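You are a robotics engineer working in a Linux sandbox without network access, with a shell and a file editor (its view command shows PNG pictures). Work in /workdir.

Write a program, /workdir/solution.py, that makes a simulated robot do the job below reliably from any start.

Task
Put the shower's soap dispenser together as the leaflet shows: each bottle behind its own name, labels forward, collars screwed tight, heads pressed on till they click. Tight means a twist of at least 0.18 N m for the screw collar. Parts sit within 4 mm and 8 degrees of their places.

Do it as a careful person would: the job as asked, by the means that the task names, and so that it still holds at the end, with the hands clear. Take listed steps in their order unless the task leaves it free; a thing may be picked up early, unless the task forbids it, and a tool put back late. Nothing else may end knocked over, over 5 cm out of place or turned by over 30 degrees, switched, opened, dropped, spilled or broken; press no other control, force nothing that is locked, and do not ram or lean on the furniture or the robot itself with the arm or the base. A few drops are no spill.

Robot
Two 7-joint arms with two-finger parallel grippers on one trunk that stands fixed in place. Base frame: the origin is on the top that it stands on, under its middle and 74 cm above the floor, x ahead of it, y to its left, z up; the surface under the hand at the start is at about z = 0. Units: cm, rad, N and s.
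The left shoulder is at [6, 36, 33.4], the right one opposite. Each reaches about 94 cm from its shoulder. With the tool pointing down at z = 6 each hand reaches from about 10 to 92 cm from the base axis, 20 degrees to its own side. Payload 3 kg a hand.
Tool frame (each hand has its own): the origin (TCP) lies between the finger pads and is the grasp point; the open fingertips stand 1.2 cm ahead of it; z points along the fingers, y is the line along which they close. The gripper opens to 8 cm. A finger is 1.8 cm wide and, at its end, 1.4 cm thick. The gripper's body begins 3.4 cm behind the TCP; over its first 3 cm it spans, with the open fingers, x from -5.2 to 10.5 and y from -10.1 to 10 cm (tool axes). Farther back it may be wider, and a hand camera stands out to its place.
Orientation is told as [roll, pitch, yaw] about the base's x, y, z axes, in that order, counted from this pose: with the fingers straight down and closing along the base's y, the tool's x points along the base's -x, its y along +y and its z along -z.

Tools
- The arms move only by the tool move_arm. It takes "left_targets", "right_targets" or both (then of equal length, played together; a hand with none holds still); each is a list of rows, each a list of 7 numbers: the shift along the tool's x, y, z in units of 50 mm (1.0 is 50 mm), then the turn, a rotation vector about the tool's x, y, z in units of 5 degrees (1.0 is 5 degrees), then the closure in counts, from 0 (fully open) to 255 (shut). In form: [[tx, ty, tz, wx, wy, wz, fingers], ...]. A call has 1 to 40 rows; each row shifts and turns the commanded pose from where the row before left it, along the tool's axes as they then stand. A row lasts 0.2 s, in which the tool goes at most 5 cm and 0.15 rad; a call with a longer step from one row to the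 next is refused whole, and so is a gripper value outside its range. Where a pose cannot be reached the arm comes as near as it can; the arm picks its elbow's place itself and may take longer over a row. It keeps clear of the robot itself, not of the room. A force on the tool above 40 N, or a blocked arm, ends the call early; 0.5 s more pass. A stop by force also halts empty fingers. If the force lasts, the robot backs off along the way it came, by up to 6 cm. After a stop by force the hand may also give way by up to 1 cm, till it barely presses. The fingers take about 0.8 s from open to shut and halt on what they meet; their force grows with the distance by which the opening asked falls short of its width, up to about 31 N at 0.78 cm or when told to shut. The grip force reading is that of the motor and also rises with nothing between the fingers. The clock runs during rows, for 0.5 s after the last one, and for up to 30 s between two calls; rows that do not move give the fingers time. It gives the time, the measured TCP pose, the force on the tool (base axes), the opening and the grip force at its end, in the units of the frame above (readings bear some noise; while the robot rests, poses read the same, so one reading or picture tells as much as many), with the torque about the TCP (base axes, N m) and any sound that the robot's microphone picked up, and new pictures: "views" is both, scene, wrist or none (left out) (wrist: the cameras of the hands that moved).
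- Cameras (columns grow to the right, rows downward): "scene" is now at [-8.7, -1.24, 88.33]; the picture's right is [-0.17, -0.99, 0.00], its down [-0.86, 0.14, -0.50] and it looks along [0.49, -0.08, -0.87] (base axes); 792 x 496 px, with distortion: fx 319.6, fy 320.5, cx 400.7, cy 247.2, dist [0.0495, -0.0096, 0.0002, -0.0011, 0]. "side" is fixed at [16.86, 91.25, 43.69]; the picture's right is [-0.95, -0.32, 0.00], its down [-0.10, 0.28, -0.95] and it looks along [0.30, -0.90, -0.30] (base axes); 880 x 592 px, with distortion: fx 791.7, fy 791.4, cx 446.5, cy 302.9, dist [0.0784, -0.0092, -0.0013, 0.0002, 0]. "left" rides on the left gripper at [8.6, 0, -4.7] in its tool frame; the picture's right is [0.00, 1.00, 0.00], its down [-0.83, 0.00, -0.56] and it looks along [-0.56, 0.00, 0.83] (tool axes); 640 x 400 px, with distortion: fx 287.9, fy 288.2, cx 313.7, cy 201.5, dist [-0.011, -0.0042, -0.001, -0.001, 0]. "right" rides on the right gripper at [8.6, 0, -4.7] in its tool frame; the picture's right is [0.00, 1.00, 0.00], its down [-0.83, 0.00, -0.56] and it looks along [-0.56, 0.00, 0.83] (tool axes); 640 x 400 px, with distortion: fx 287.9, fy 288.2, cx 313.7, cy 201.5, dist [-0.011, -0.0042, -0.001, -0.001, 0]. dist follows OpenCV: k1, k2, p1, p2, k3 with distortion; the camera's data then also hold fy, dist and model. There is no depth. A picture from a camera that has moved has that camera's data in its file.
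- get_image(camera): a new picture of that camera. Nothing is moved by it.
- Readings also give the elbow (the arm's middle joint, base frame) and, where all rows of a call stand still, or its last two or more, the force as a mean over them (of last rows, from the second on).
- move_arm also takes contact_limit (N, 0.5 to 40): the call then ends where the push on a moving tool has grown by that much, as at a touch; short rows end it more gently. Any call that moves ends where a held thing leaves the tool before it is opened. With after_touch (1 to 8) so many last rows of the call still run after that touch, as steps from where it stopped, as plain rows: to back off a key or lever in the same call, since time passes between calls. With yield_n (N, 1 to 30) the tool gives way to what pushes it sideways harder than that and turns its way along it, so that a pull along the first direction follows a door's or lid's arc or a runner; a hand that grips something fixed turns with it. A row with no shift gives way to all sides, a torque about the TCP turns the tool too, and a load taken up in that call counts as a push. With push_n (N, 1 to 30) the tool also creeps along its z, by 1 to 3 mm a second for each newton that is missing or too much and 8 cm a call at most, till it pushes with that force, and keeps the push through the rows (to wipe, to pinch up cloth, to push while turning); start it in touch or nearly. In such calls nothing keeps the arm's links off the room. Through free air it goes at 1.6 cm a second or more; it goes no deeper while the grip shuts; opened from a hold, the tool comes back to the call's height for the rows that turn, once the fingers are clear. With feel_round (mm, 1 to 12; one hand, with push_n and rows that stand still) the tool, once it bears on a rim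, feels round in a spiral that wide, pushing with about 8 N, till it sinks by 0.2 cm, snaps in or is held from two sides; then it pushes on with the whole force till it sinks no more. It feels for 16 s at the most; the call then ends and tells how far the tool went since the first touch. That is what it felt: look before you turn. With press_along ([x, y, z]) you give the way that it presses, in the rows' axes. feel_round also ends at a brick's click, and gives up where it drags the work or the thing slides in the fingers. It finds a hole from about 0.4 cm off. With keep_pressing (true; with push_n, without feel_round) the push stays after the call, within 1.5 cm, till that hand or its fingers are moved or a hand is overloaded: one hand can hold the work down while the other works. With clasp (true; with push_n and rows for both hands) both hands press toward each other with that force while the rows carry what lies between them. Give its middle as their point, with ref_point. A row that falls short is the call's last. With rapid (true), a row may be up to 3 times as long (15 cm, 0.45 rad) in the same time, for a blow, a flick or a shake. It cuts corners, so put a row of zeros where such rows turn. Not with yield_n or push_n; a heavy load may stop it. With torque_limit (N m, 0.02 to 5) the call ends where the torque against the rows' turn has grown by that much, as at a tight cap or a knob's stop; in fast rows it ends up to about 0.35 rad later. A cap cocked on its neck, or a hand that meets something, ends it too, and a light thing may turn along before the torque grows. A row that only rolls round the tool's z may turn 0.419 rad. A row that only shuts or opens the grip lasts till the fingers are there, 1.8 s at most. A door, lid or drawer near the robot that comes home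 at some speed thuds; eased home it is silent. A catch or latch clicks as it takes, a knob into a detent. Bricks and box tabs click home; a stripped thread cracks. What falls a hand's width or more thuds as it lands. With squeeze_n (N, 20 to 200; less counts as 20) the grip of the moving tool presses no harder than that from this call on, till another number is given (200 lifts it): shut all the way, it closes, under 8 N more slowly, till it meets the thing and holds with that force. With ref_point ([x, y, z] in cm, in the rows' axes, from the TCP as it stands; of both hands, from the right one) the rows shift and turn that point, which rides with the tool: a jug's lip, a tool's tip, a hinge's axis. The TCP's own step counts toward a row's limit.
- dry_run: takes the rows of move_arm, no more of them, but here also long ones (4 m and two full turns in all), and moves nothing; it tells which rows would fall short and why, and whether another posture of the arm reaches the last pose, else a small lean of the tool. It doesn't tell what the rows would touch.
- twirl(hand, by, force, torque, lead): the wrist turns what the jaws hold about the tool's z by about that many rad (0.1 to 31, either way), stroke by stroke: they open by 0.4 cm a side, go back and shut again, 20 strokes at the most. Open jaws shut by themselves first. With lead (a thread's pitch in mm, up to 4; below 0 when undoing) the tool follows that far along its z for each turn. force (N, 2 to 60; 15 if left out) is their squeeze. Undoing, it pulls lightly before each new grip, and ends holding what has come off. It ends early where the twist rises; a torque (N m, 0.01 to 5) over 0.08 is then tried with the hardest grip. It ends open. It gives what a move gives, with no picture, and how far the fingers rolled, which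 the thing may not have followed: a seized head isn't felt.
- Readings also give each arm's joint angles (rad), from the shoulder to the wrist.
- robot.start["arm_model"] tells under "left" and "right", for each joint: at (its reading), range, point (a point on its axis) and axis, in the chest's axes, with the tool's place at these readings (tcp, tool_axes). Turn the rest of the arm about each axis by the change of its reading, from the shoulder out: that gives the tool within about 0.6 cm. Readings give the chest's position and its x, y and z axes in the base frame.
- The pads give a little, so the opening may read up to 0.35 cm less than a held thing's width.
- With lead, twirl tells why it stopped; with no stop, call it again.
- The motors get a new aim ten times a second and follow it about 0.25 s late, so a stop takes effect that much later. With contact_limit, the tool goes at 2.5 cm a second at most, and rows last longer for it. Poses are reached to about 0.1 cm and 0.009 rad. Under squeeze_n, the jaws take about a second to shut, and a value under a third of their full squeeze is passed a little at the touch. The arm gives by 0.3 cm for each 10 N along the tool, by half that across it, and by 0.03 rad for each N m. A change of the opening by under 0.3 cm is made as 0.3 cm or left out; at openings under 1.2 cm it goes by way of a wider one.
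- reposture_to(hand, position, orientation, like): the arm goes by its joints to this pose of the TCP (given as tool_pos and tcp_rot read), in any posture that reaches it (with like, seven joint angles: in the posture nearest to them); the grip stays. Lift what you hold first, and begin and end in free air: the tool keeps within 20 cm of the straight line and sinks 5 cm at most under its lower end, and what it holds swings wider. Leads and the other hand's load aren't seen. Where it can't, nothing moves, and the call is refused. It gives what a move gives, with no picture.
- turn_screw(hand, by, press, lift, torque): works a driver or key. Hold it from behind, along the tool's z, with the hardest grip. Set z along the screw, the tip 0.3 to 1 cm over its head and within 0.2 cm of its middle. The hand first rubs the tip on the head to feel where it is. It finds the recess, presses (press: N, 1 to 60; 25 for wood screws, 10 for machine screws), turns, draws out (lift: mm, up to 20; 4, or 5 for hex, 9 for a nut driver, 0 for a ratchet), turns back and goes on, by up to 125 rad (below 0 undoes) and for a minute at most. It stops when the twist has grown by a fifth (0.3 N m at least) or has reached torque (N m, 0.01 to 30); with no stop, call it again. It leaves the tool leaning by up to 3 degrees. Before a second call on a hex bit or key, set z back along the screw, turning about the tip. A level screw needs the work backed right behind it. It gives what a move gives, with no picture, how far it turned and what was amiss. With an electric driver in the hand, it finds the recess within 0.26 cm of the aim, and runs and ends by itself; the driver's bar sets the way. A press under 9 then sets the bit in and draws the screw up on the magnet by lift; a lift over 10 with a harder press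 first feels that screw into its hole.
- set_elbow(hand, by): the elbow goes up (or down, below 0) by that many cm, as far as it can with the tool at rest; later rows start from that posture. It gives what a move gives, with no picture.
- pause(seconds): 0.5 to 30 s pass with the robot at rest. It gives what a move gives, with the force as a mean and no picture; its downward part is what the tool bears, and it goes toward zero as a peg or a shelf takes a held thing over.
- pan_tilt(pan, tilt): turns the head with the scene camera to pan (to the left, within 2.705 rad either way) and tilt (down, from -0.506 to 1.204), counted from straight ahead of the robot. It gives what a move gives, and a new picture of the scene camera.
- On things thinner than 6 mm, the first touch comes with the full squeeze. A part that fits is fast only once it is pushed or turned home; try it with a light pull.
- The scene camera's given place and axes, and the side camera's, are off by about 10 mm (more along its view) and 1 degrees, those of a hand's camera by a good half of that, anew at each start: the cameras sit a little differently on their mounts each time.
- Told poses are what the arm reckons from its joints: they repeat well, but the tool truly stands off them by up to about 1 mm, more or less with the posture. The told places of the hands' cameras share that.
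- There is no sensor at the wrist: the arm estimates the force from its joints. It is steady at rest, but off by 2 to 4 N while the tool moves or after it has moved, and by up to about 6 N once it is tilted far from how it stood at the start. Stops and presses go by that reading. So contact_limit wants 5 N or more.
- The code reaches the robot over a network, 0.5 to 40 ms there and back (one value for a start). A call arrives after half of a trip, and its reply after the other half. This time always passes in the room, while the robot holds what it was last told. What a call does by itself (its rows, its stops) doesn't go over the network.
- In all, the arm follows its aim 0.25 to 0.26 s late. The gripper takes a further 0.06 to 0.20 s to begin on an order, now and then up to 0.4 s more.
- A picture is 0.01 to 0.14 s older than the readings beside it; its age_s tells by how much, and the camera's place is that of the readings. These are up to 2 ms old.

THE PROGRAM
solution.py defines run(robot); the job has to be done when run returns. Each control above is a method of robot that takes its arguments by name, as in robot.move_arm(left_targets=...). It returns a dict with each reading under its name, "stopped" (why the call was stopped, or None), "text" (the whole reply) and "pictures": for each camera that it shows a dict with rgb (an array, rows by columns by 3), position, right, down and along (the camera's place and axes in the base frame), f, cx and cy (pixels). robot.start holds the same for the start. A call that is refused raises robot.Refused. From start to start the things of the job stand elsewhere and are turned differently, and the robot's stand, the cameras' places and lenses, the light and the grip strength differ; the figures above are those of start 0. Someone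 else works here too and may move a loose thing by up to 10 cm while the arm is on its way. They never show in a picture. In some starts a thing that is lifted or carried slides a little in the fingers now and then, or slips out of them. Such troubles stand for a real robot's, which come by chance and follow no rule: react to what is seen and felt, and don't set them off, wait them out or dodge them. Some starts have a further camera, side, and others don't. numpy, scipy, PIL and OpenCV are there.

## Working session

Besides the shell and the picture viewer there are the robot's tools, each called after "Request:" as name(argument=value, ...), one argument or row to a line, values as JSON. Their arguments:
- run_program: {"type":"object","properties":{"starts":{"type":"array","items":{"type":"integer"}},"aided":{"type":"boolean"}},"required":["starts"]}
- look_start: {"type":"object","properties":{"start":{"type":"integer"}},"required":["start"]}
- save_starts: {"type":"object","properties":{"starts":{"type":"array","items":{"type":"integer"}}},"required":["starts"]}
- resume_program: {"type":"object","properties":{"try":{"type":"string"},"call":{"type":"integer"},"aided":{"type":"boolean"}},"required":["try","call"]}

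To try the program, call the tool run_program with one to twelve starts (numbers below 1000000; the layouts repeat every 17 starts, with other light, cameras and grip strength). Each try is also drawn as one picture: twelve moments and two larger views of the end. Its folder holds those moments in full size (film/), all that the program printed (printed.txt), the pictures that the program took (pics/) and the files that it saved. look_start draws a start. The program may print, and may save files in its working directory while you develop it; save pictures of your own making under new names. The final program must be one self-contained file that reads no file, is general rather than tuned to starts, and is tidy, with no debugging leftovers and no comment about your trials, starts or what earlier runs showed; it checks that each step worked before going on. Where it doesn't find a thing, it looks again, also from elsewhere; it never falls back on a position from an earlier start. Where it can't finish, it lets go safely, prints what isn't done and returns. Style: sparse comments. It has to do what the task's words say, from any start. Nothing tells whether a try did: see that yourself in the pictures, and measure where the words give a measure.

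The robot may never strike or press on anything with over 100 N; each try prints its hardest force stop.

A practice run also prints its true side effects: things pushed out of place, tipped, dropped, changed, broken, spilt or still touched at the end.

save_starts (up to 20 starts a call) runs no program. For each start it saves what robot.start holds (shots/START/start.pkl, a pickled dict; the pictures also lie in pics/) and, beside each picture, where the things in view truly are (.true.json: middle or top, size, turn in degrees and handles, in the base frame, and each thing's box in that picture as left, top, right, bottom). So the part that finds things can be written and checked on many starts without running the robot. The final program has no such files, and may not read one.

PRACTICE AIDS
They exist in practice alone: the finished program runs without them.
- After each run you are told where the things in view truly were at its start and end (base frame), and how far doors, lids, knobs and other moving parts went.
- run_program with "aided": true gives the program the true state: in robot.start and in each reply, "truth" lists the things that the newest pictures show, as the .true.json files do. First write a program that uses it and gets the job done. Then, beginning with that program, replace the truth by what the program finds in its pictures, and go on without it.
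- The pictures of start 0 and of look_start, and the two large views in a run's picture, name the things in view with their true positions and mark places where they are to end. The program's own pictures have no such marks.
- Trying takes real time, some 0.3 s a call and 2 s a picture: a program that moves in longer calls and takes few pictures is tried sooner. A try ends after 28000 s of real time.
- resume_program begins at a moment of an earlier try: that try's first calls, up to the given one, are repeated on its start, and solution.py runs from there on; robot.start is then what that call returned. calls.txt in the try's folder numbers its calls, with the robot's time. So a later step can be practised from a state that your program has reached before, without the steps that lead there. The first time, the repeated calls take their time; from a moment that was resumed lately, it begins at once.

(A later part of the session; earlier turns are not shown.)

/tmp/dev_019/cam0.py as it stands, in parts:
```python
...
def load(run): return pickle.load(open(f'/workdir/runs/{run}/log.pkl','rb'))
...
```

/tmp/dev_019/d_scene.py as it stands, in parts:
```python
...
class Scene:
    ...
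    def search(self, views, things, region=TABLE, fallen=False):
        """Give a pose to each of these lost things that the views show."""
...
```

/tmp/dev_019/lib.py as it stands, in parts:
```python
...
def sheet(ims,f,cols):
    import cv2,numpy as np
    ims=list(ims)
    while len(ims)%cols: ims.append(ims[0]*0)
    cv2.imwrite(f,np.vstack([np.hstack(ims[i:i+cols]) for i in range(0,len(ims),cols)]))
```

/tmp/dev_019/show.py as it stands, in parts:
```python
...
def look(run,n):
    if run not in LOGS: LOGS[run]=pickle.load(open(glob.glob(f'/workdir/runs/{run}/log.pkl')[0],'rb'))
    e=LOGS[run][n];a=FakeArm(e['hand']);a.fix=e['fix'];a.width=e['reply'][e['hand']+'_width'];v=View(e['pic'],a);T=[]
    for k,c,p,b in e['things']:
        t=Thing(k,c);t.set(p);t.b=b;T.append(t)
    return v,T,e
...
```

```bash
cd /workdir && cat dev/show.py dev/t34.py dev/t33.py dev/rep.py
```

```text
"""show.py run:view[:x,y,w,h] ... -> v/a.png with the fits of that look"""
from lib import *
load_parts(globals(),'a_model','b_motion','c_vision','d_scene','e_job')
LOGS={}
def look(run,n):
    if run not in LOGS: LOGS[run]=pickle.load(open(glob.glob(f'/workdir/runs/{run}/log.pkl')[0],'rb'))
    e=LOGS[run][n];a=FakeArm(e['hand']);a.fix=e['fix'];a.width=e['reply'][e['hand']+'_width'];v=View(e['pic'],a);T=[]
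    for k,c,p,b in e['things']:
        t=Thing(k,c);t.set(p);t.b=b;T.append(t)
    return v,T,e
def mine(T,kind,colour,pose):
    return min((t for t in T if t.kind==kind and t.colour==colour and t.pose is not None),key=lambda t:np.linalg.norm((t.pose-pose)[:3,3]))
if __name__=='__main__':
    ims=[]
    for a in sys.argv[1:]:
        run,n,*box=a.split(':');v,T,e=look(run,int(n));items=[]
        for k,c,guess,doubt,pivot,pose,score in e['fits']:
            t=mine(T,k,c,guess);items.append((t,pose,[s for u in T if u is not t for s in u.solids()]))
        x,y,w=map(int,box[0].split(',')) if box else (0,0,640);sc=max(1,round(640/w))
        im=draw(globals(),v,items,sc)[y*sc:(y+w*5//8)*sc,x*sc:(x+w)*sc];ims.append(cv2.resize(im,(640,400)))
    sheet(ims,'/workdir/v/a.png',2 if len(ims)<5 else 3)
"""overlay at the true pose: t34 run:n:kind:x,y,w"""
from t19 import *
ims=[]
for a in sys.argv[1:]:
    run,n,k,*box=a.split(':');v,T,e=look(run,int(n));f=[f for f in e['fits'] if f[0]==k][-1];t=truth_of(e,k,f[1],f[5]);th=mine(T,k,f[1],f[2])
    c=v.project(carry(t.pose,t.shape[0].pose[:3,3]));w=int(box[0]) if box else 213;x,y=int(max(c[0]-w/2,0)),int(np.clip(c[1]-w*5/16,0,400-w*5/8));sc=round(640/w)
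    im=draw(globals(),v,[(th,t.pose,[s for u in T if u is not th for s in u.solids()])],sc)[y*sc:(y+w*5//8)*sc,x*sc:(x+w)*sc];ims.append(cv2.resize(im,(640,400)))
sheet(ims,'/workdir/v/a.png',2)
"""relative error held - seat, for several ways of fitting the held thing"""
from t19 import *
np.set_printoptions(precision=2,suppress=True,linewidth=170)
S=collections.defaultdict(list)
for d in sorted(glob.glob('/workdir/runs/01[56]_*')):
    run=os.path.basename(d);look(run,0);taken=None;cnt=0
    for n,e in enumerate(LOGS[run]):
        held=[t for t in e['things'] if t[3]=='Arm']
        if not held: taken=None;continue
        k,c,pose,_=held[0];P=hand(e)
        if taken is None: taken=inv(P)@pose;cnt=0
        cnt+=1
        if cnt not in (2,3): continue
        v,T,_=look(run,n);th=[t for t in T if t.b=='Arm'][0];sol=[s for u in T if u is not th for s in u.solids()]
        t=truth_of(e,k,c,P@taken)
        if t is None or t.tilt>1: continue
        seat=[f for f in e['fits'] if f[4] is None and (f[3][0]<.3 if k in('pump','collar','head') else f[0]=='caddy')]
        if not seat or seat[-1][6]<.45: continue
        f=seat[-1];ts=truth_of(e,f[0],f[1],f[5])
        if ts is None: continue
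        A=level(P)[:3,:3].T;se=A@(f[5]-ts.pose)[:3,3];row=[se]
        sp=SPIN[k];scores=[]
        row.append(A@(P@taken-t.pose)[:3,3])
        for doubt in ((.04,.3,.04,.4,.5,sp),(.3,.3,0,.4,.5,sp),(.3,.3,.3,.4,.5,sp)):
            r=fit(th,[v],sol,P@taken,doubt,level(P));row.append(A@(r.pose-t.pose)[:3,3]);scores.append(r.score)
        S[k].append((run,e['hand'],np.array(row),scores,np.degrees(np.arccos(-P[2,2]))))
    del LOGS[run]
pickle.dump(dict(S),open('/tmp/t33.pkl','wb'))
for k,L in S.items():
    R=np.array([l[2] for l in L]);print(k,len(L),'seat',R[:,0].mean(0),R[:,0].std(0),'scores',np.array([l[3] for l in L]).mean(0),np.percentile([l[3] for l in L],10,axis=0))
    for i,name in enumerate(('mech','firm','xy','xyz')):
        D=R[:,i+1]-R[:,0];print('   ',name,'abs',R[:,i+1].mean(0),R[:,i+1].std(0),' rel',D.mean(0),D.std(0),'max',np.abs(D).max(0))
"""rebuild a Job at a logged look"""
from show import *
np.set_printoptions(precision=2,suppress=True,linewidth=170)
def state(run,n):
    v,T,e=look(run,n);s=int(run.split('start')[1])
    start=pickle.load(open(f'/workdir/shots/{s%17}/start.pkl','rb'));job=Job(Fake(start));rig=job.rig;rig.reading=e['reply']
    for t,(k,c,p,b) in zip(rig.things,e['things']): t.set(p)
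    for t,(k,c,p,b) in zip(rig.things,e['things']):
        if b=='Thing': t.set(p,job.scene.stand if k=='pump' and p[2,3]<12.6 else job.caddy)
    return job,rig,e
```

```bash
cd /workdir && sed -n '217,275p' runs/019_start5/log.txt | cut -c1-150
```

```text
[ 885.5 c387] > take head right cost 6.6 at [ 26.7 -42.9   0. ] lean 30 tilt 0 rel 30 w 2.15 direct True
[ 902.4 c393]     v99 follow head s0.83 n55 moved 0.08/2.0 err 0.06 0.00 0.00 yaw 0.2 tilt 0/0.0
[ 906.3 c397]     v100 follow head s0.96 n93 moved 0.02/0.1 err 0.08 -0.00 0.00 yaw 0.2 tilt 0/0.0
[ 911.1 c401] > put 1
[ 916.8 c404]     v101 turned head s0.81 n97 moved 0.02/0.1 err 0.04 0.01 -0.01 yaw 1.3 tilt 0/0.3
[ 916.8 c404]     v101 follow caddy s0.73 n225 moved 0.16/0.1 err 0.05 0.03 0.00 yaw 0.3 tilt 0/0.0
[ 916.8 c404]     v101 see_part pump s0.00 n0 moved 0.00/0.0 err -0.00 -0.05 -0.00 yaw 0.3 tilt 0/0.0
[ 919.1 c406]     v102 turned head s0.84 n97 moved 0.03/0.1 err 0.03 0.01 -0.03 yaw 1.2 tilt 0/0.4
[ 919.1 c406]     v102 follow caddy s0.82 n198 moved 0.04/0.0 err 0.04 0.07 0.00 yaw 0.3 tilt 0/0.0
[ 919.1 c406]     v102 see_part pump s0.00 n0 moved 0.00/0.0 err -0.01 -0.01 -0.00 yaw 0.3 tilt 0/0.0
[ 921.4 c408]     v103 turned head s0.81 n99 moved 0.03/0.1 err -0.00 -0.00 -0.01 yaw 0.3 tilt 0/0.3
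[ 921.4 c408]     v103 follow caddy s0.88 n200 moved 0.03/0.0 err 0.03 0.05 0.00 yaw 0.3 tilt 0/0.0
[ 921.4 c408]     v103 see_part pump s0.00 n0 moved 0.00/0.0 err -0.03 -0.03 -0.00 yaw 0.3 tilt 0/0.0
[ 924.3 c410]   lowered head z 17.06 short 0.13 F [-0.4, 1.5, 5.1]
[ 925.2 c411]     v104 turned head s0.76 n97 moved 0.04/0.0 err 0.02 0.03 -0.05 yaw 0.3 tilt 0/0.3
[ 926.3 c412]   push z 17.02 F [-0.2, 1.9, 8.8]
[ 927.2 c413]   push z 16.92 F [-1.4, 2.4, 13.1]
[ 928.1 c414]   push z 16.83 F [-1.9, 2.3, 16.8]
[ 929.1 c415]   push z 16.58 F [-2.0, 2.2, 17.9]
[ 930.0 c416]    move_arm right stopped: None heard: snap [53.05, -19.26, 18.17] [-1.1, 2.3, 18.2] 2.07
[ 930.0 c416]   push z 16.40 F [-1.1, 2.3, 18.2]
[ 930.9 c417]   push z 16.40 F [-0.6, 2.1, 11.0]
[ 930.9 c417] > release tcp z 18.17 over seat -0.05 tilt 0 floor 16.4
[ 934.1 c420]     v105 inspect head s0.85 n78 moved 0.05/0.5 err 0.02 0.08 0.05 yaw -0.2 tilt 0/0.0
[ 934.1 c420]     v105 inspect head s0.88 n78 moved 0.10/0.4 err 0.04 0.05 -0.03 yaw 0.0 tilt 0/0.3
[ 934.1 c420] > take head left cost 6.3 at [ 18.9 -21.2   0. ] lean 15 tilt 0 rel -15 w 2.15 direct True
[ 953.4 c427]     v106 follow head s0.74 n70 moved 0.04/4.0 err 0.05 0.16 0.00 yaw -0.6 tilt 0/0.0
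[ 957.6 c431]     v107 follow head s0.74 n99 moved 0.11/2.2 err -0.00 0.06 0.00 yaw -2.8 tilt 0/0.0
[ 962.5 c435] > put 1
[ 971.1 c440]     v108 turned head s0.87 n61 moved 0.12/0.0 err -0.01 0.02 0.19 yaw -4.8 tilt 1/0.5
[ 971.1 c440]     v108 follow caddy s0.73 n143 moved 0.20/0.3 err 0.22 0.02 0.00 yaw -0.0 tilt 0/0.0
[ 971.1 c440]     v108 see_part pump s0.61 n37 moved 0.10/0.0 err 0.06 0.04 -0.00 yaw -0.0 tilt 0/0.0
[ 973.4 c442]     v109 turned head s0.86 n61 moved 0.14/0.0 err 0.05 -0.02 0.13 yaw -4.3 tilt 0/0.3
[ 973.4 c442]     v109 follow caddy s0.66 n151 moved 0.02/0.1 err 0.24 0.03 0.00 yaw -0.1 tilt 0/0.0
[ 973.4 c442]     v109 see_part pump s0.66 n39 moved 0.02/0.0 err 0.05 0.06 -0.00 yaw -0.1 tilt 0/0.0
[ 976.0 c444]     v110 turned head s0.89 n62 moved 0.11/0.0 err -0.03 0.06 0.16 yaw -4.7 tilt 0/0.4
[ 976.0 c444]     v110 follow caddy s0.66 n160 moved 0.22/0.1 err 0.02 0.04 0.00 yaw -0.2 tilt 0/0.0
[ 976.0 c444]     v110 see_part pump s0.66 n63 moved 0.16/0.0 err -0.03 0.15 -0.00 yaw -0.2 tilt 0/0.0
[ 979.3 c446]    move_arm left stopped:  row 7 (left hand): TOUCH heard: None [45.05, -19.63, 19.07] [-0.4, 0.0, 1.2] 2.11
[ 979.3 c446]   lowered head z 17.45 short 0.51 F [-0.4, 0.0, 1.2]
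[ 980.2 c447]     v111 turned head s0.47 n28 moved 0.26/0.0 err -0.33 0.48 1.89 yaw -6.2 tilt 25/0.3
[ 980.2 c447]     v111 turned head s0.66 n57 moved 0.02/0.8 err 0.03 -0.14 1.83 yaw -3.7 tilt 25/23.2
[ 980.2 c447]     v111 turned head s0.64 n65 moved 0.44/1.3 err 0.07 -0.19 1.92 yaw -5.4 tilt 25/13.3
[ 984.3 c450]    move_arm left stopped:  row 6 (left hand): TOUCH heard: None [45.13, -19.87, 19.14] [-0.9, 0.2, 2.8] 2.11
[ 984.3 c450]   lowered head z 17.52 short 0.58 F [-0.9, 0.2, 2.8]
[ 985.2 c451]     v112 turned head s0.42 n33 moved 0.15/0.0 err -0.29 0.50 1.76 yaw -6.2 tilt 25/0.3
[ 985.2 c451]     v112 turned head s0.64 n68 moved 0.45/1.1 err 0.12 -0.14 1.89 yaw -5.2 tilt 25/12.8
[ 989.4 c454]    move_arm left stopped:  row 7 (left hand): TOUCH heard: None [44.97, -19.57, 19.04] [-0.2, -0.4, 1.8] 2.11
[ 989.4 c454]   lowered head z 17.42 short 0.49 F [-0.2, -0.4, 1.8]
[ 990.3 c455]     v113 turned head s0.26 n48 moved 0.15/0.0 err -0.29 0.51 1.74 yaw -6.2 tilt 26/0.3
[ 990.3 c455]     v113 turned head s0.64 n58 moved 0.04/0.6 err 0.03 -0.13 1.82 yaw -3.6 tilt 26/23.9
[ 990.3 c455]     v113 turned head s0.64 n65 moved 0.45/1.4 err 0.06 -0.16 1.90 yaw -5.3 tilt 26/13.6
[ 994.4 c458]    move_arm left stopped:  row 6 (left hand): TOUCH heard: None [45.1, -19.62, 19.06] [-1.3, 0.1, 1.5] 2.11
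[ 994.4 c458]   lowered head z 17.44 short 0.50 F [-1.3, 0.1, 1.5]
[ 995.3 c459]     v114 turned head s0.35 n35 moved 0.15/0.0 err -0.28 0.47 1.66 yaw -6.2 tilt 25/0.4
[ 995.3 c459]     v114 turned head s0.65 n56 moved 0.05/0.8 err 0.03 -0.10 1.73 yaw -3.9 tilt 25/23.0
[ 999.7 c462]    move_arm left stopped:  row 7 (left hand): TOUCH heard: None [44.9, -19.77, 19.08] [-0.9, 0.7, 2.4] 2.11
[ 999.7 c462]   lowered head z 17.46 short 0.53 F [-0.9, 0.7, 2.4]
[1000.6 c463]     v115 turned head s0.30 n50 moved 0.25/0.1 err -0.25 0.57 1.89 yaw -6.1 tilt 26/0.3
```

```bash
cd /workdir/dev && python show.py 019_start5:110:160,130,320 019_start5:111:160,130,320 019_start5:120:160,130,320 019_start5:122:160,130,320 && python - <<'E'
import pickle
L=pickle.load(open('/workdir/runs/019_start5/log.pkl','rb'))
for n in (107,108,109,110,111,112,120,121,122,125):
    r=L[n]['reply']
    print(n,r['left_tool_pos'],r['left_tcp_rot'],r['left_width'],[(t['centre'],t['yaw'],t['tilt']) for t in r['truth'] if 'head' in t['name'] and (t['centre'][2]>5 or n==107)], [(t['centre'],t['tilt']) for t in r['truth'] if 'pump' in t['name'] and 'dip' in t['name'] and abs(t['centre'][0]-45)<2])
E
```

```text
107 [19.02, -21.15, 4.71] [0.003, -0.258, -2.505] 4.33 [([17.4, -21.5, 1.1], -83.0, 0), ([21.0, -26.6, 1.1], -113.0, 0), ([52.9, -17.8, 17.5], -176.0, 0)] [([45.1, -19.8, 9.8], 0)]
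108 [45.23, -19.74, 24.1] [0.0, -0.253, 2.164] 2.07 [([45.1, -18.4, 23.3], -171.0, 1), ([52.9, -17.8, 17.5], -176.0, 0)] [([45.1, -19.8, 9.8], 0)]
109 [45.07, -19.73, 24.08] [0.002, -0.267, 2.155] 2.07 [([44.9, -18.3, 23.3], -172.0, 0), ([52.9, -17.8, 17.5], -176.0, 0)] [([45.1, -19.8, 9.8], 0)]
110 [44.99, -19.61, 19.86] [0.0, -0.255, 2.164] 2.07 [([44.9, -18.3, 19.1], -171.0, 0), ([52.9, -17.8, 17.4], -176.0, 0)] [([45.1, -19.8, 9.8], 0)]
111 [45.08, -19.53, 19.07] [-0.005, -0.262, 2.157] 2.11 [([45.2, -18.5, 18.0], -170.0, 25), ([52.9, -17.8, 17.4], -176.0, 0)] [([45.2, -19.9, 9.8], 0)]
112 [45.13, -19.87, 19.14] [0.002, -0.267, 2.156] 2.11 [([45.2, -18.9, 18.1], -170.0, 25), ([52.9, -17.8, 17.4], -176.0, 0)] [([45.2, -19.9, 9.8], 0)]
120 [44.87, -19.46, 18.95] [0.0, -0.257, 2.155] 2.11 [([45.0, -18.5, 17.9], -170.0, 26), ([52.9, -17.8, 17.4], -176.0, 0)] [([45.2, -19.9, 9.8], 0)]
121 [44.98, -19.51, 18.39] [-0.002, -0.25, 2.155] 2.11 [([45.0, -18.5, 18.4], -171.0, 7), ([52.9, -17.8, 17.4], -176.0, 0)] [([45.1, -19.7, 9.8], 1)]
122 [45.04, -19.72, 24.1] [-0.004, -0.26, 2.156] 2.11 [([45.1, -18.7, 24.1], -171.0, 8), ([52.9, -17.8, 17.4], -176.0, 0)] [([45.1, -19.8, 9.8], 0)]
125 [45.09, -19.69, 18.57] [-0.005, -0.262, 2.155] 2.11 [([45.2, -18.7, 18.6], -171.0, 8), ([52.9, -17.8, 17.4], -176.0, 0)] [([45.1, -19.8, 9.8], 0)]
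```

View /workdir/v/a.png

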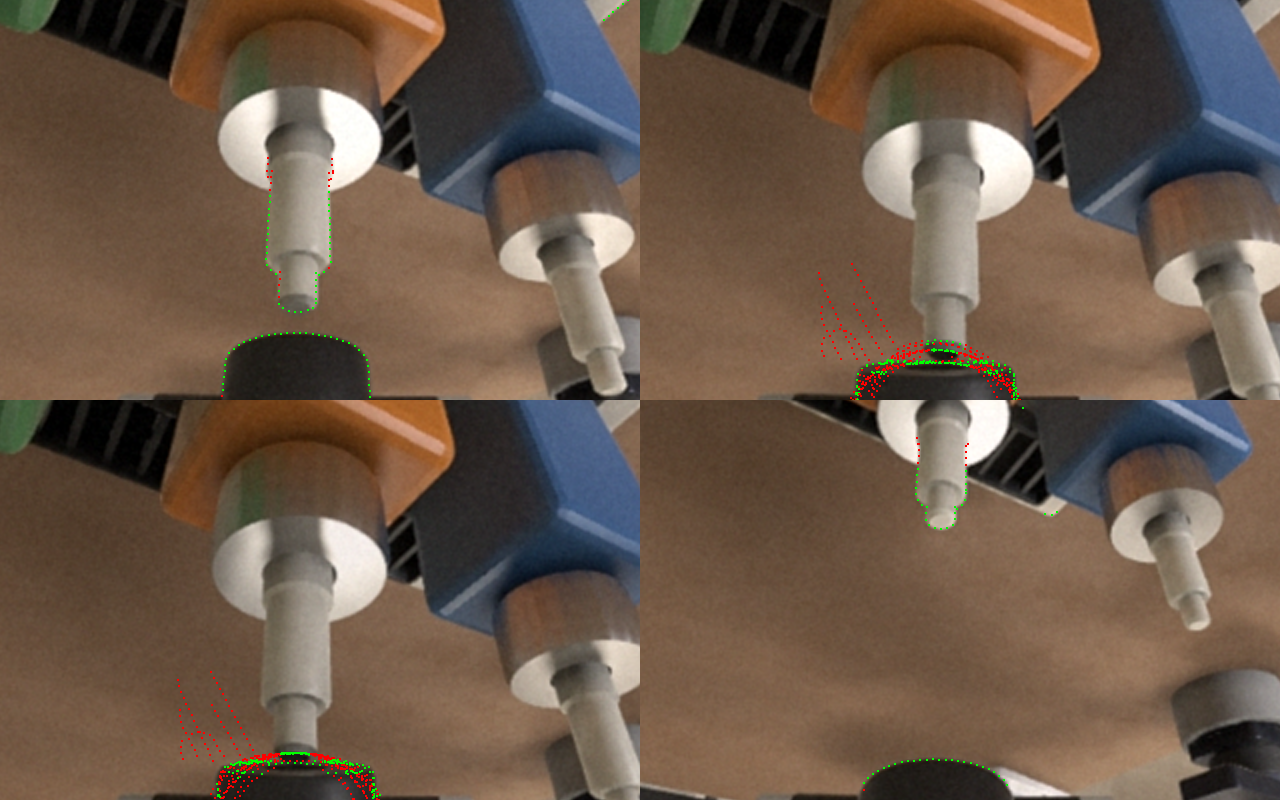

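```bash
cd /workdir/dev && python - <<'E'
from show import *
ims=[]
for n in (110,111,121,126,127,128):
    v,T,e=look('019_start5',n);r=e['reply']
    print(n,r['left_tool_pos'],r['left_width'],r['left_contact_force'],[(t['centre'],t['yaw'],t['tilt']) for t in r['truth'] if 'head' in t['name'] and (t['centre'][2]>5) and t['centre'][0]<50], [(t['centre'],t['tilt']) for t in r['truth'] if 'dip' in t['name'] and abs(t['centre'][0]-45)<3])
    ims.append(cv2.resize(e['pic']['rgb'][200:400,160:480],(640,400),interpolation=cv2.INTER_CUBIC))
sheet(ims,'/workdir/v/a.png',2)
E
cat t27.py
```

```text
110 [44.99, -19.61, 19.86] 2.07 [0.3, -0.8, 0.2] [([44.9, -18.3, 19.1], -171.0, 0)] [([45.1, -19.8, 9.8], 0)]
111 [45.08, -19.53, 19.07] 2.11 [-0.7, -1.0, -0.3] [([45.2, -18.5, 18.0], -170.0, 25)] [([45.2, -19.9, 9.8], 0)]
121 [44.98, -19.51, 18.39] 2.11 [0.7, -2.3, 8.9] [([45.0, -18.5, 18.4], -171.0, 7)] [([45.1, -19.7, 9.8], 1)]
126 [45.11, -19.75, 17.58] 2.15 [-1.5, -1.3, 0.9] [([45.6, -19.2, 18.6], -168.0, 47)] [([45.0, -19.6, 9.8], 1)]
127 [45.03, -19.84, 24.05] 2.15 [-0.2, 0.3, -0.2] [([45.5, -19.3, 25.1], -168.0, 46)] [([44.9, -19.7, 16.3], 1)]
128 [45.26, -19.76, 23.68] 2.15 [-1.9, 0.7, 1.0] [([45.4, -18.7, 24.4], -175.0, 11)] []
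"""true motion of the held thing in the hand"""
from t19 import *
np.set_printoptions(precision=2,suppress=True,linewidth=170)
for d in sorted(glob.glob(f'/workdir/runs/{sys.argv[1]}_*')):
    run=os.path.basename(d);look(run,0);prev=None;last=None
    for n,e in enumerate(LOGS[run]):
        P=hand(e);held=[t for t in e['things'] if t[3]=='Arm']
        cur=None
        if not held:
            prev=None
            for k,c,guess,doubt,pivot,pose,score in e['fits']:
                t=truth_of(e,k,c,pose)
                if t is not None: last=t
            continue
        k,c,pose,_=held[0]
        T=[t for t in true_things(globals(),e['reply'].get('truth',[])) if t.kind==k and t.colour==c]
        if not T: continue
        t=min(T,key=lambda t:np.linalg.norm((t.pose-pose)[:3,3]))
        A=axes(P);rel=A@(t.pose-P)[:3,3];err=A@(t.pose-pose)[:3,3]
        if prev is None:
            if np.abs(err).max()>.3 or t.tilt>1: print(run,n,k,'first',err,t.tilt)
        elif np.abs(rel-prev).max()>.12: print(run,n,k,'moved',rel-prev,t.tilt)
        prev=rel
    del LOGS[run]
```

View /workdir/v/a.png

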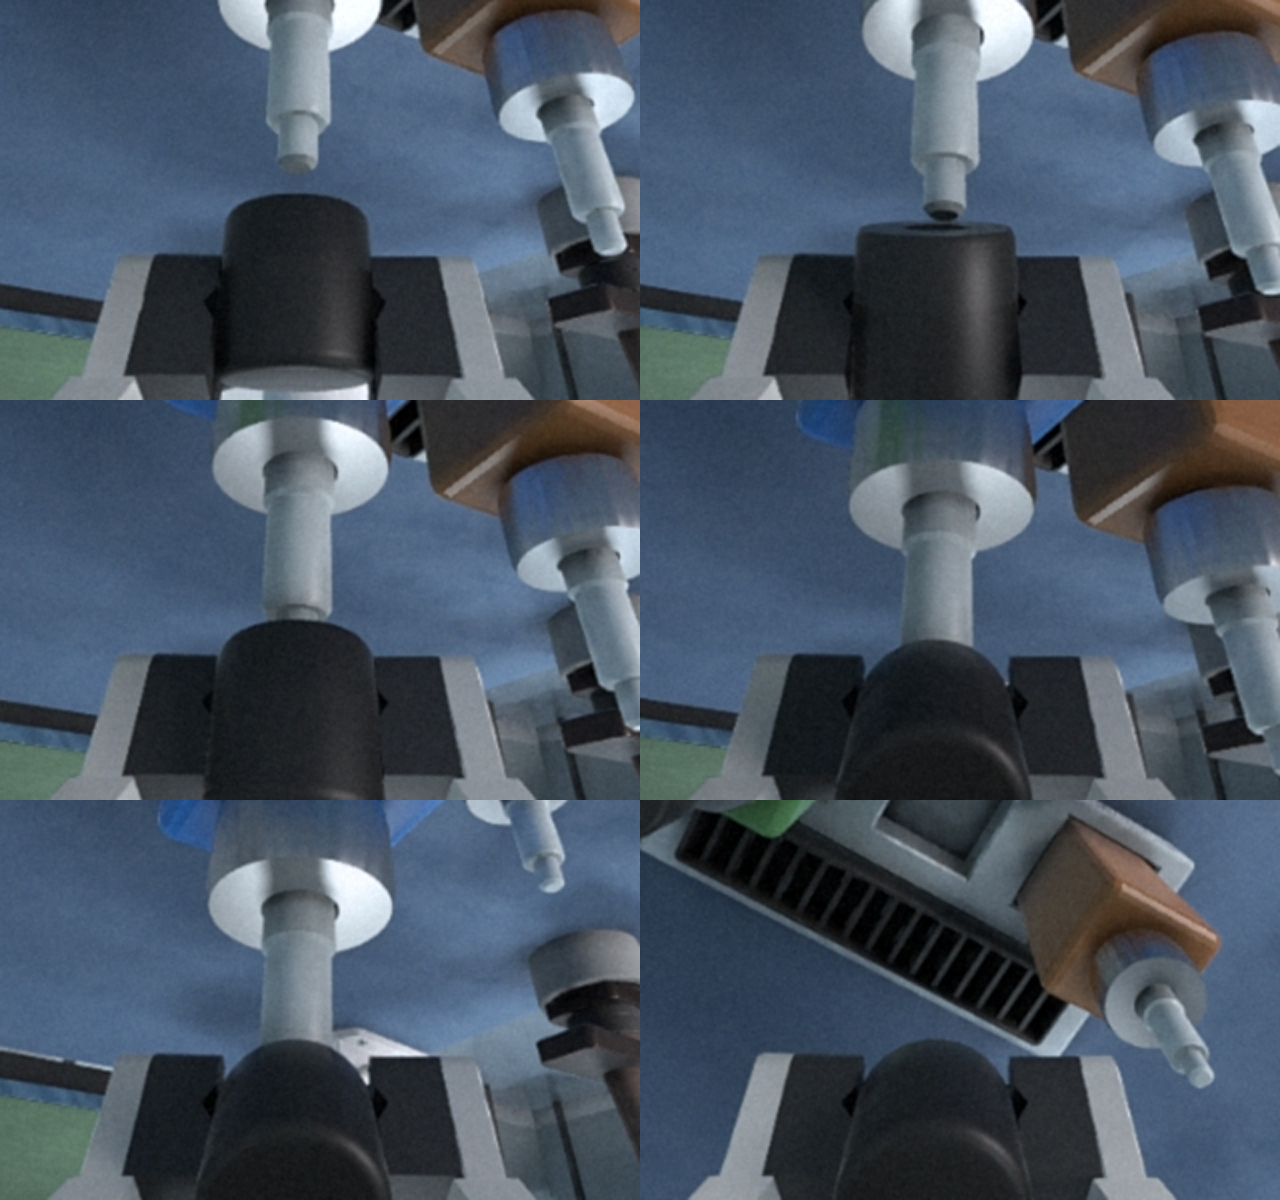

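```bash
cd /workdir && python - <<'E'
import re,glob
for f in sorted(glob.glob('runs/01[569]_*/log.txt')):
    seq=[];low=[]
    for l in open(f):
        m=re.search(r'lowered head z ([\d.]+) short ([-\d.]+) F \[.*, ([-\d.]+)\]',l)
        if m: low.append(f"{m[1]}/{float(m[3]):.0f}")
        m=re.search(r'push z ([\d.]+) F \[.*, ([-\d.]+)\]',l)
        if m: seq.append(f"{m[1][1:]}/{float(m[2]):.0f}")
        if 'snap' in l: seq.append('S')
        if ('> release' in l or 'not click' in l):
            if seq and '019_start5' not in f: print(f[5:16],' '.join(low[-4:]),'|',' '.join(seq[:-1]))
            seq=[];low=[]
E
grep -n -B6 -A3 "no clear way" runs/019_start2/log.txt | cut -c1-170; grep -n -B5 -A3 "did not get" runs/019_start5/log.txt | cut -c1-260 | head -30
```

```text
015_start10  | 
015_start10  | 
015_start10  | 
015_start12  | 
015_start12  | 
015_start12  | 
015_start3/  | 
015_start3/  | 
015_start3/  | 
015_start5/  | 
015_start5/  | S
015_start5/  | 
015_start7/  | 
015_start7/  | 
015_start7/  | 
015_start8/  | 
016_start1/ 17.21/2 17.23/4 17.18/2 17.01/2 | 6.91/6 6.84/8 6.82/11 6.72/14 6.68/17 6.61/20 S 6.31/18
016_start14 17.19/1 17.20/2 17.21/2 17.17/2 | 
016_start2/ 17.12/-1 | 7.11/3 7.08/6 6.96/10 6.88/14 S 6.53/11
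016_start2/ 17.24/0 17.21/2 17.28/1 16.98/2 | 6.87/7 6.76/10 6.65/16 6.45/19 6.44/24 6.43/34
016_start4/ 17.14/4 17.15/-0 17.14/-0 17.11/1 | 7.12/6 7.01/10 6.88/15 6.73/16 S 6.47/16
016_start4/ 17.06/5 | 6.94/11 6.88/13 6.71/17 S 6.47/17
016_start4/ 17.08/4 | 6.99/9 6.88/11 6.73/12 S 6.41/13
016_start9/ 17.10/0 | 7.11/4 7.07/7 6.93/11 6.76/14 S 6.58/12
016_start9/ 17.21/4 17.18/1 17.18/5 17.12/1 | 7.11/5 7.08/8 7.00/12 6.91/14 6.90/17 S 6.51/15
016_start9/ 17.20/4 17.23/2 17.18/3 16.90/1 | 6.66/3 6.43/2 6.21/2
016_start9/ 16.88/2 | 6.64/2 6.41/2 6.18/3
016_start9/ 16.97/3 | 6.62/3 6.40/1 6.15/0
019_start2/ 17.02/1 | 7.01/5 6.93/8 6.84/12 6.77/15 S 6.40/12
019_start2/ 17.08/2 | 7.01/6 6.87/11 6.79/14 S 6.46/12
019_start2/ 17.04/1 | 7.04/4 6.99/10 6.90/13 6.82/17 S 6.53/17
019_start8/ 17.07/2 | 6.95/5 6.83/8 6.76/13 S 6.48/9
019_start8/ 17.08/2 | 6.97/2 6.93/8 6.83/11 6.78/14 6.58/14 S 6.36/16
019_start8/ 17.13/1 | 7.00/3 6.94/8 6.84/11 6.75/16 S 6.39/14
128-[ 449.0 c261]   lowered pump z 13.21 short 0.13 F [-0.4, -0.2, 1.9]
129-[ 449.9 c262]     v69 turned pump s0.29 n76 moved 0.17/0.0 err -0.02 -0.09 -0.09 yaw 0.1 tilt 0/0.3
130-[ 449.9 c262] > release tcp z 15.61 over seat 0.01 tilt 0 floor 2.4
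131-[ 453.8 c265]     v70 inspect pump s0.83 n56 moved 0.01/0.0 err -0.11 0.05 0.00 yaw 0.4 tilt 0/0.0
132-[ 453.8 c265]     v70 inspect pump s0.82 n56 moved 0.10/0.5 err -0.07 0.07 0.09 yaw 0.4 tilt 0/0.5
133-[ 453.8 c265] > take collar left cost 3.5 at [ 33.1 -32.2   0. ] lean 0 tilt 0 rel 0 w 3.35 direct True
134:[ 464.6 c268] PRINT no clear way for the left arm
135-[ 464.6 c268] > take collar left cost 3.5 at [ 33.1 -32.2   0. ] lean 0 tilt 0 rel 0 w 3.35 direct True
136-[ 476.7 c273]     v71 follow collar s1.00 n62 moved 0.02/0.0 err -0.04 -0.00 0.00 yaw 0.0 tilt 0/0.0
137-[ 480.9 c277]     v72 follow collar s0.96 n97 moved 0.04/0.0 err -0.09 -0.00 0.00 yaw 0.0 tilt 0/0.0
578-[1535.1 c852] > release tcp z 1.70 over seat -0.09 tilt 0 floor 0.1
579-[1538.0 c855]     v202 follow head s0.89 n87 moved 0.10/0.1 err 0.02 0.06 0.00 yaw -0.9 tilt 0/0.0
580-[1538.0 c855] PRINT the head has been put down, to be taken anew
581-[1538.0 c855] > take head right cost 3.5 at [22.8 -1.2  0. ] lean 15 tilt 0 rel 15 w 2.15 direct True
582-[1538.0 c856]   TEXT dry_run left hand would fall short: row 8, 9, 10, 11, 13, 14, 15, 16, 17, 18, 19, 20, 21, 22, 23, 24, 25 (row 8: joint 2, 4 at its end (1 is at the shoulder); short by 3.7 cm and 0.105 rad; another posture of the arm reaches the last p
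583:[1538.0 c856] PRINT the left hand did not get where it was to go
584-[1538.0 c856] > take head left cost 5.7 at [22.8 -1.2  0. ] lean 15 tilt 0 rel 15 w 2.15 direct True
585-[1547.8 c860]     v203 follow head s0.94 n60 moved 0.06/1.8 err 0.00 0.11 0.00 yaw 0.9 tilt 0/0.0
586-[1551.8 c864]     v204 follow head s0.88 n109 moved 0.08/0.4 err 0.08 0.10 0.00 yaw 1.2 tilt 0/0.0
--
693-[1669.9 c978] > release tcp z 1.72 over seat -0.07 tilt 0 floor 0.1
694-[1672.8 c981]     v228 follow head s0.91 n88 moved 0.05/0.5 err 0.04 0.03 0.00 yaw 1.5 tilt 0/0.0
695-[1672.8 c981] PRINT the head has been put down, to be taken anew
696-[1672.8 c981] > take head right cost 4.9 at [22.  -1.5  0. ] lean 15 tilt 0 rel 15 w 2.15 direct True
697-[1672.8 c982]   TEXT dry_run left hand would fall short: row 8, 9, 10, 11, 12, 13, 14, 15, 18 (row 8: joint 2, 4 at its end (1 is at the shoulder); short by 3.8 cm and 0.087 rad; another posture of the arm reaches the last pose) [None]
698:[1672.8 c982] PRINT the left hand did not get where it was to go
699-[1672.8 c982] > take head right cost 7.6 at [22.  -1.5  0. ] lean 15 tilt 0 rel -15 w 2.15 direct True
700-[1672.8 c983]   TEXT dry_run left hand would fall short: row 8, 9, 10, 11, 12, 13, 14, 15, 18 (row 8: joint 2, 4 at its end (1 is at the shoulder); short by 3.8 cm and 0.087 rad; another posture of the arm reaches the last pose) [None]
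701:[1672.8 c983] PRINT the left hand did not get where it was to go
702-[1672.8 c983] > take head right cost 8.9 at [22.  -1.5  0. ] lean 30 tilt 0 rel 30 w 2.15 direct True
703-[1672.8 c984]   TEXT dry_run left hand would fall short: row 8, 9, 10, 11, 12, 13, 14, 15, 18 (row 8: joint 2, 4 at its end (1 is at the shoulder); short by 3.8 cm and 0.087 rad; another posture of the arm reaches the last pose) [None]
704:[1672.8 c984] PRINT the left hand did not get where it was to go
705-[1672.8 c984] > take head left cost 9.7 at [22.  -1.5  0. ] lean 30 tilt 0 rel 30 w 2.15 direct True
706-[1695.0 c988]     v229 follow head s0.83 n59 moved 0.10/0.4 err -0.03 0.09 0.00 yaw 1.1 tilt 0/0.0
707-[1699.0 c992]     v230 follow head s0.85 n98 moved 0.02/0.2 err -0.02 0.10 0.00 yaw 0.9 tilt 0/0.0
```

```bash
cd /workdir/dev && python t27.py 019 2>&1 | head -30
```

```text
019_start13 21 tray moved [ 0.    0.06 -0.13] 1
019_start13 22 tray moved [-0.    0.02  0.23] 0
019_start5 19 tray first [ 0.08 -0.04 -0.89] 4
019_start5 22 tray moved [ 0.05 -0.03  0.26] 2
019_start5 24 tray moved [0.01 0.04 0.41] 0
019_start5 59 pump moved [0.14 0.01 0.02] 0
019_start5 81 collar first [ 0.32 -0.05  0.01] 0
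019_start5 110 head moved [ 0.16 -0.02  0.02] 0
019_start5 111 head moved [ 0.36 -0.03 -1.41] 25
019_start5 115 head moved [ 0.04  0.05 -0.13] 26
019_start5 121 head moved [-0.11  0.09  1.86] 7
019_start5 126 head moved [ 0.61 -0.15 -0.31] 47
019_start5 128 head moved [-0.69  0.17  0.77] 11
019_start5 151 head first [-2.63 -0.81 -2.12] 180
019_start5 152 head moved [ 1.54  0.32 -2.61] 100
019_start5 160 head first [ 3.16  0.05 -2.07] 180
019_start5 161 head moved [-0.58 -0.06  0.29] 107
019_start8 63 pump moved [-0.12  0.03 -0.02] 1
019_start8 90 collar moved [-0.02 -0.05 -0.21] 4
019_start8 91 collar moved [-0.02 -0.01  0.15] 1
```

```bash
cd /workdir && awk '/c57[0-9]\]/,/c735\]/' runs/019_start5/log.txt | grep -v "follow caddy" | cut -c1-210 | awk '{if ($0 ~ /turned/ && last ~ /turned/) next; print; last=$0}' | head -90
```

```text
[1114.6 c570]     v136 <genexpr> pump s0.32 n34 moved 0.07/0.0 err 7.74 0.75 0.84 yaw 0.2 tilt 0/0.0
[1114.6 c570]     v136 <genexpr> pump s0.00 n0 moved 0.00/0.0 err 7.73 0.69 -0.00 yaw 0.2 tilt 0/0.0
[1115.7 c571] > put 504
[1126.9 c576]     v137 turned head s0.98 n26 moved 0.14/0.2 err 0.41 -0.52 -0.32 yaw -1.6 tilt 12/0.5
[1133.4 c581]   lowered head z 0.28 short 0.00 F [0.4, 1.0, 0.2]
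[1134.4 c582]     v139 turned head s0.33 n26 moved 0.14/0.2 err 0.35 -0.59 -0.29 yaw -1.0 tilt 11/0.1
[1134.4 c582] > release tcp z 1.50 over seat -0.34 tilt 0 floor 0.6
[1136.8 c584] > lose head [37.   4.5  0.6]
[1136.8 c584] PRINT the head has been put down, to be taken anew
[1136.8 c584] > examine head [37.   4.5  0.6] tilt 0
[1149.6 c593] > search 3 views ['head'][('pump head', [36.9, 2.0, 1.1], -11.0, 0), ('pump head', [21.0, -26.6, 1.1], -113.0, 0), ('pump head', [52.9, -17.8, 17.4], -177.0, 0)]
[1149.6 c593]   FOUND head centre [37.2  3.6  0. ] tilt 0
[1149.6 c593] > take head right cost 2.6 at [37.2  3.6  0. ] lean 0 tilt 0 rel 0 w 2.15 direct True
[1170.6 c601]     v143 follow head s0.96 n59 moved 0.02/0.6 err 0.02 0.10 0.00 yaw 0.7 tilt 0/0.0
[1174.6 c605]     v144 follow head s0.90 n89 moved 0.07/0.8 err -0.02 0.16 0.00 yaw 1.5 tilt 0/0.0
[1179.4 c609] > put 1
[1183.5 c611]    reposture_to right stopped: stopped (right hand): the held thing left the tool heard: thud [41.63, -3.42, 17.54] [0.0, 0.3, 0.0] 0.0
[1183.5 c611] > lose head [41.7 -3.4 16. ]
[1184.6 c612] PRINT the head has slipped out of the right hand
[1188.7 c615] > search 1 views ['head'][('pump head', [42.2, 0.9, 1.1], 39.0, 180), ('pump head', [21.0, -26.6, 1.1], -113.0, 0), ('pump head', [52.9, -17.8, 17.4], -177.0, 0)]
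[1188.7 c615]   FOUND head centre [43.2 -0.1  1. ] tilt 180
[1188.7 c615] > examine head [43.2 -0.1  2.1] tilt 180
[1201.1 c621] > search 3 views ['head'][('pump head', [42.2, 0.9, 1.1], 39.0, 180), ('pump head', [21.0, -26.6, 1.1], -113.0, 0), ('pump head', [52.9, -17.8, 17.4], -177.0, 0)]
[1201.1 c621]   FOUND head centre [43.1 -0.2  1. ] tilt 180
[1201.1 c621] > take head left cost 35.4 at [43.1 -0.2  2.1] lean 18 tilt 180 rel 162 w 2.15 direct False
[1224.3 c629]     v149 follow head s0.91 n58 moved 0.08/1.0 err 1.85 -2.21 2.08 yaw 0.1 tilt 180/nan
[1228.5 c633]     v150 follow head s0.69 n79 moved 0.12/0.7 err 1.73 -2.19 2.08 yaw 0.8 tilt 180/nan
[1235.0 c639]     v151 turned head s0.99 n30 moved 0.06/0.1 err 1.73 -2.19 2.17 yaw 0.9 tilt 180/180.0
[1235.0 c639] > put 288
[1244.1 c642]     v152 turned head s1.00 n29 moved 0.12/0.2 err -0.49 0.73 4.43 yaw 0.4 tilt 100/100.1
[1250.5 c647]   lowered head z 3.91 short 0.04 F [-1.0, 0.6, 3.9]
[1251.5 c648]     v154 turned head s1.00 n28 moved 0.06/0.3 err -0.50 0.69 4.43 yaw 0.5 tilt 100/99.8
[1251.5 c648] > release tcp z 3.81 over seat -0.31 tilt 100 floor 0.0
[1253.6 c650] > lose head [37.8  3.2  4.2]
[1253.6 c650] PRINT the head has been put down, to be taken anew
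[1253.6 c650] > examine head [37.8  3.2  4.2] tilt 100
[1266.4 c659] > search 3 views ['head'][('pump head', [36.1, 5.5, 1.1], -103.0, 180), ('pump head', [21.0, -26.6, 1.1], -113.0, 0), ('pump head', [52.9, -17.8, 17.4], -177.0, 0)]
[1266.4 c659]   FOUND head centre [34.7  5.9  1. ] tilt 180
[1266.4 c659] > take head left cost 35.3 at [34.7  5.9  2.1] lean 18 tilt 180 rel 162 w 2.15 direct False
[1277.7 c662]     v158 follow head s0.79 n74 moved 0.04/1.0 err -2.93 0.75 2.08 yaw -1.1 tilt 180/180.0
[1282.0 c666]     v159 follow head s0.62 n101 moved 0.09/0.6 err -3.01 0.75 2.08 yaw -0.5 tilt 180/180.0
[1288.5 c672]     v160 turned head s0.38 n58 moved 0.14/0.0 err -3.20 0.82 2.07 yaw 0.5 tilt 180/180.0
[1288.5 c672] > put 288
[1296.3 c674]     v161 turned head s0.90 n62 moved 0.04/0.4 err 2.95 0.04 1.36 yaw -0.4 tilt 107/100.2
[1302.9 c679]   lowered head z 2.01 short -0.01 F [-0.5, -1.3, 2.0]
[1303.8 c680]     v163 turned head s0.87 n62 moved 0.06/0.8 err 2.96 0.09 1.40 yaw -1.4 tilt 107/99.6
[1303.8 c680] > release tcp z 2.08 over seat -0.36 tilt 100 floor 1.0
[1305.7 c682] > lose head [38.3  3.   2.4]
[1305.7 c682] PRINT the head has been put down, to be taken anew
[1305.7 c682] > examine head [38.3  3.   2.4] tilt 100
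[1318.0 c691] > search 3 views ['head'][('pump head', [37.3, -2.4, 0.8], -108.0, 92), ('pump head', [21.0, -26.6, 1.1], -113.0, 0), ('pump head', [52.9, -17.8, 17.4], -177.0, 0)]
[1324.9 c693] > search 1 views ['head'][('pump head', [37.3, -2.4, 0.8], -108.0, 92), ('pump head', [21.0, -26.6, 1.1], -113.0, 0), ('pump head', [52.9, -17.8, 17.4], -177.0, 0)]
[1324.9 c693]   FOUND head centre [38.5 -1.   4.6] tilt 180
[1324.9 c693] > examine head [38.5 -1.   5.7] tilt 180
[1341.1 c699] > search 3 views ['head'][('pump head', [37.3, -2.4, 0.8], -108.0, 92), ('pump head', [21.0, -26.6, 1.1], -113.0, 0), ('pump head', [52.9, -17.8, 17.4], -177.0, 0)]
[1341.1 c699]   FOUND head centre [37.6 -0.9  1.1] tilt 90
[1341.1 c699] > take head right cost 15.8 at [ 22.4 -27.1   0. ] lean 45 tilt 0 rel 45 w 5.2 direct False
[1368.4 c706]     v171 follow head s0.80 n52 moved 0.07/3.0 err -0.00 0.06 0.00 yaw -0.2 tilt 0/0.0
[1372.4 c710]     v172 follow head s0.68 n97 moved 0.04/1.2 err -0.01 0.01 0.00 yaw 1.0 tilt 0/0.0
[1377.8 c714] > put 361
[1385.3 c718]     v173 turned head s0.84 n126 moved 0.09/0.4 err 0.04 0.13 0.01 yaw 1.5 tilt 0/0.1
[1392.2 c723]    move_arm right stopped:  row 8 (right hand): TOUCH heard: None [20.75, 0.85, 1.75] [-0.1, 0.3, 2.5] 4.96
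[1392.2 c723]   lowered head z 0.05 short 0.40 F [-0.1, 0.3, 2.5]
[1393.2 c724]     v175 turned head s0.65 n125 moved 0.11/0.2 err 0.02 0.08 -0.03 yaw 0.7 tilt 0/0.3
[1393.2 c724] > release tcp z 1.75 over seat 0.05 tilt 0 floor 0.0
[1396.8 c727]     v176 follow head s0.79 n80 moved 0.04/0.3 err -0.01 0.10 0.00 yaw 0.7 tilt 0/0.0
[1396.8 c727] PRINT the head has been put down, to be taken anew
[1396.8 c727] > take head left cost 3.0 at [22.  0.  0.] lean 15 tilt 0 rel 15 w 2.15 direct True
[1412.5 c734]     v177 follow head s0.92 n57 moved 0.07/1.2 err 0.06 0.11 0.00 yaw -0.6 tilt 0/0.0
[1416.8 c738]     v178 follow head s0.88 n106 moved 0.07/0.2 err 0.09 0.05 0.00 yaw -0.8 tilt 0/0.0
[1421.3 c742] > put 1
[1426.3 c746]     v179 turned head s0.78 n69 moved 0.08/0.2 err 0.01 -0.03 -0.06 yaw -0.7 tilt 0/0.2
[1426.3 c746]     v179 see_part pump s0.15 n17 moved 0.04/0.0 err 7.77 0.67 -0.00 yaw 0.3 tilt 0/0.0
[1428.3 c748]     v180 turned head s0.77 n69 moved 0.07/0.3 err -0.00 -0.06 -0.07 yaw -0.8 tilt 0/0.4
[1428.3 c748]     v180 see_part pump s0.11 n16 moved 0.02/0.0 err -7.81 -0.34 -0.00 yaw 0.2 tilt 0/0.0
[1430.7 c750]     v181 turned head s0.81 n69 moved 0.09/0.2 err 0.03 0.01 -0.06 yaw -0.7 tilt 0/0.5
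[1430.7 c750]     v181 see_part pump s0.13 n17 moved 0.05/0.0 err -7.77 -0.32 -0.00 yaw 0.2 tilt 0/0.0
[1433.6 c752]   lowered head z 17.00 short 0.07 F [-0.5, 0.0, 1.4]
[1434.5 c753]     v182 turned head s0.79 n69 moved 0.08/0.0 err 0.04 -0.02 -0.03 yaw -0.6 tilt 0/0.4
[1435.6 c754]   push z 16.76 F [-0.8, -0.8, 1.4]
[1436.5 c755]   push z 16.50 F [0.0, -0.6, 1.7]
[1437.4 c756]   push z 16.28 F [0.0, -0.7, 1.5]
[1438.3 c757]   push z 16.00 F [-0.6, -0.3, 1.4]
[1439.3 c758]   push z 15.80 F [-0.7, -0.4, 1.5]
[1440.2 c759]   push z 15.48 F [-0.8, 0.1, 1.2]
[1441.1 c760]   push z 15.22 F [-0.2, 0.4, 1.9]
[1442.1 c761]   push z 15.04 F [-0.5, 0.9, 1.8]
[1443.0 c762]   push z 14.78 F [-0.8, 1.1, 1.7]
[1443.9 c763]   push z 15.12 F [-0.6, 0.0, -1.0]
[1444.7 c764] PRINT a head does not click
```

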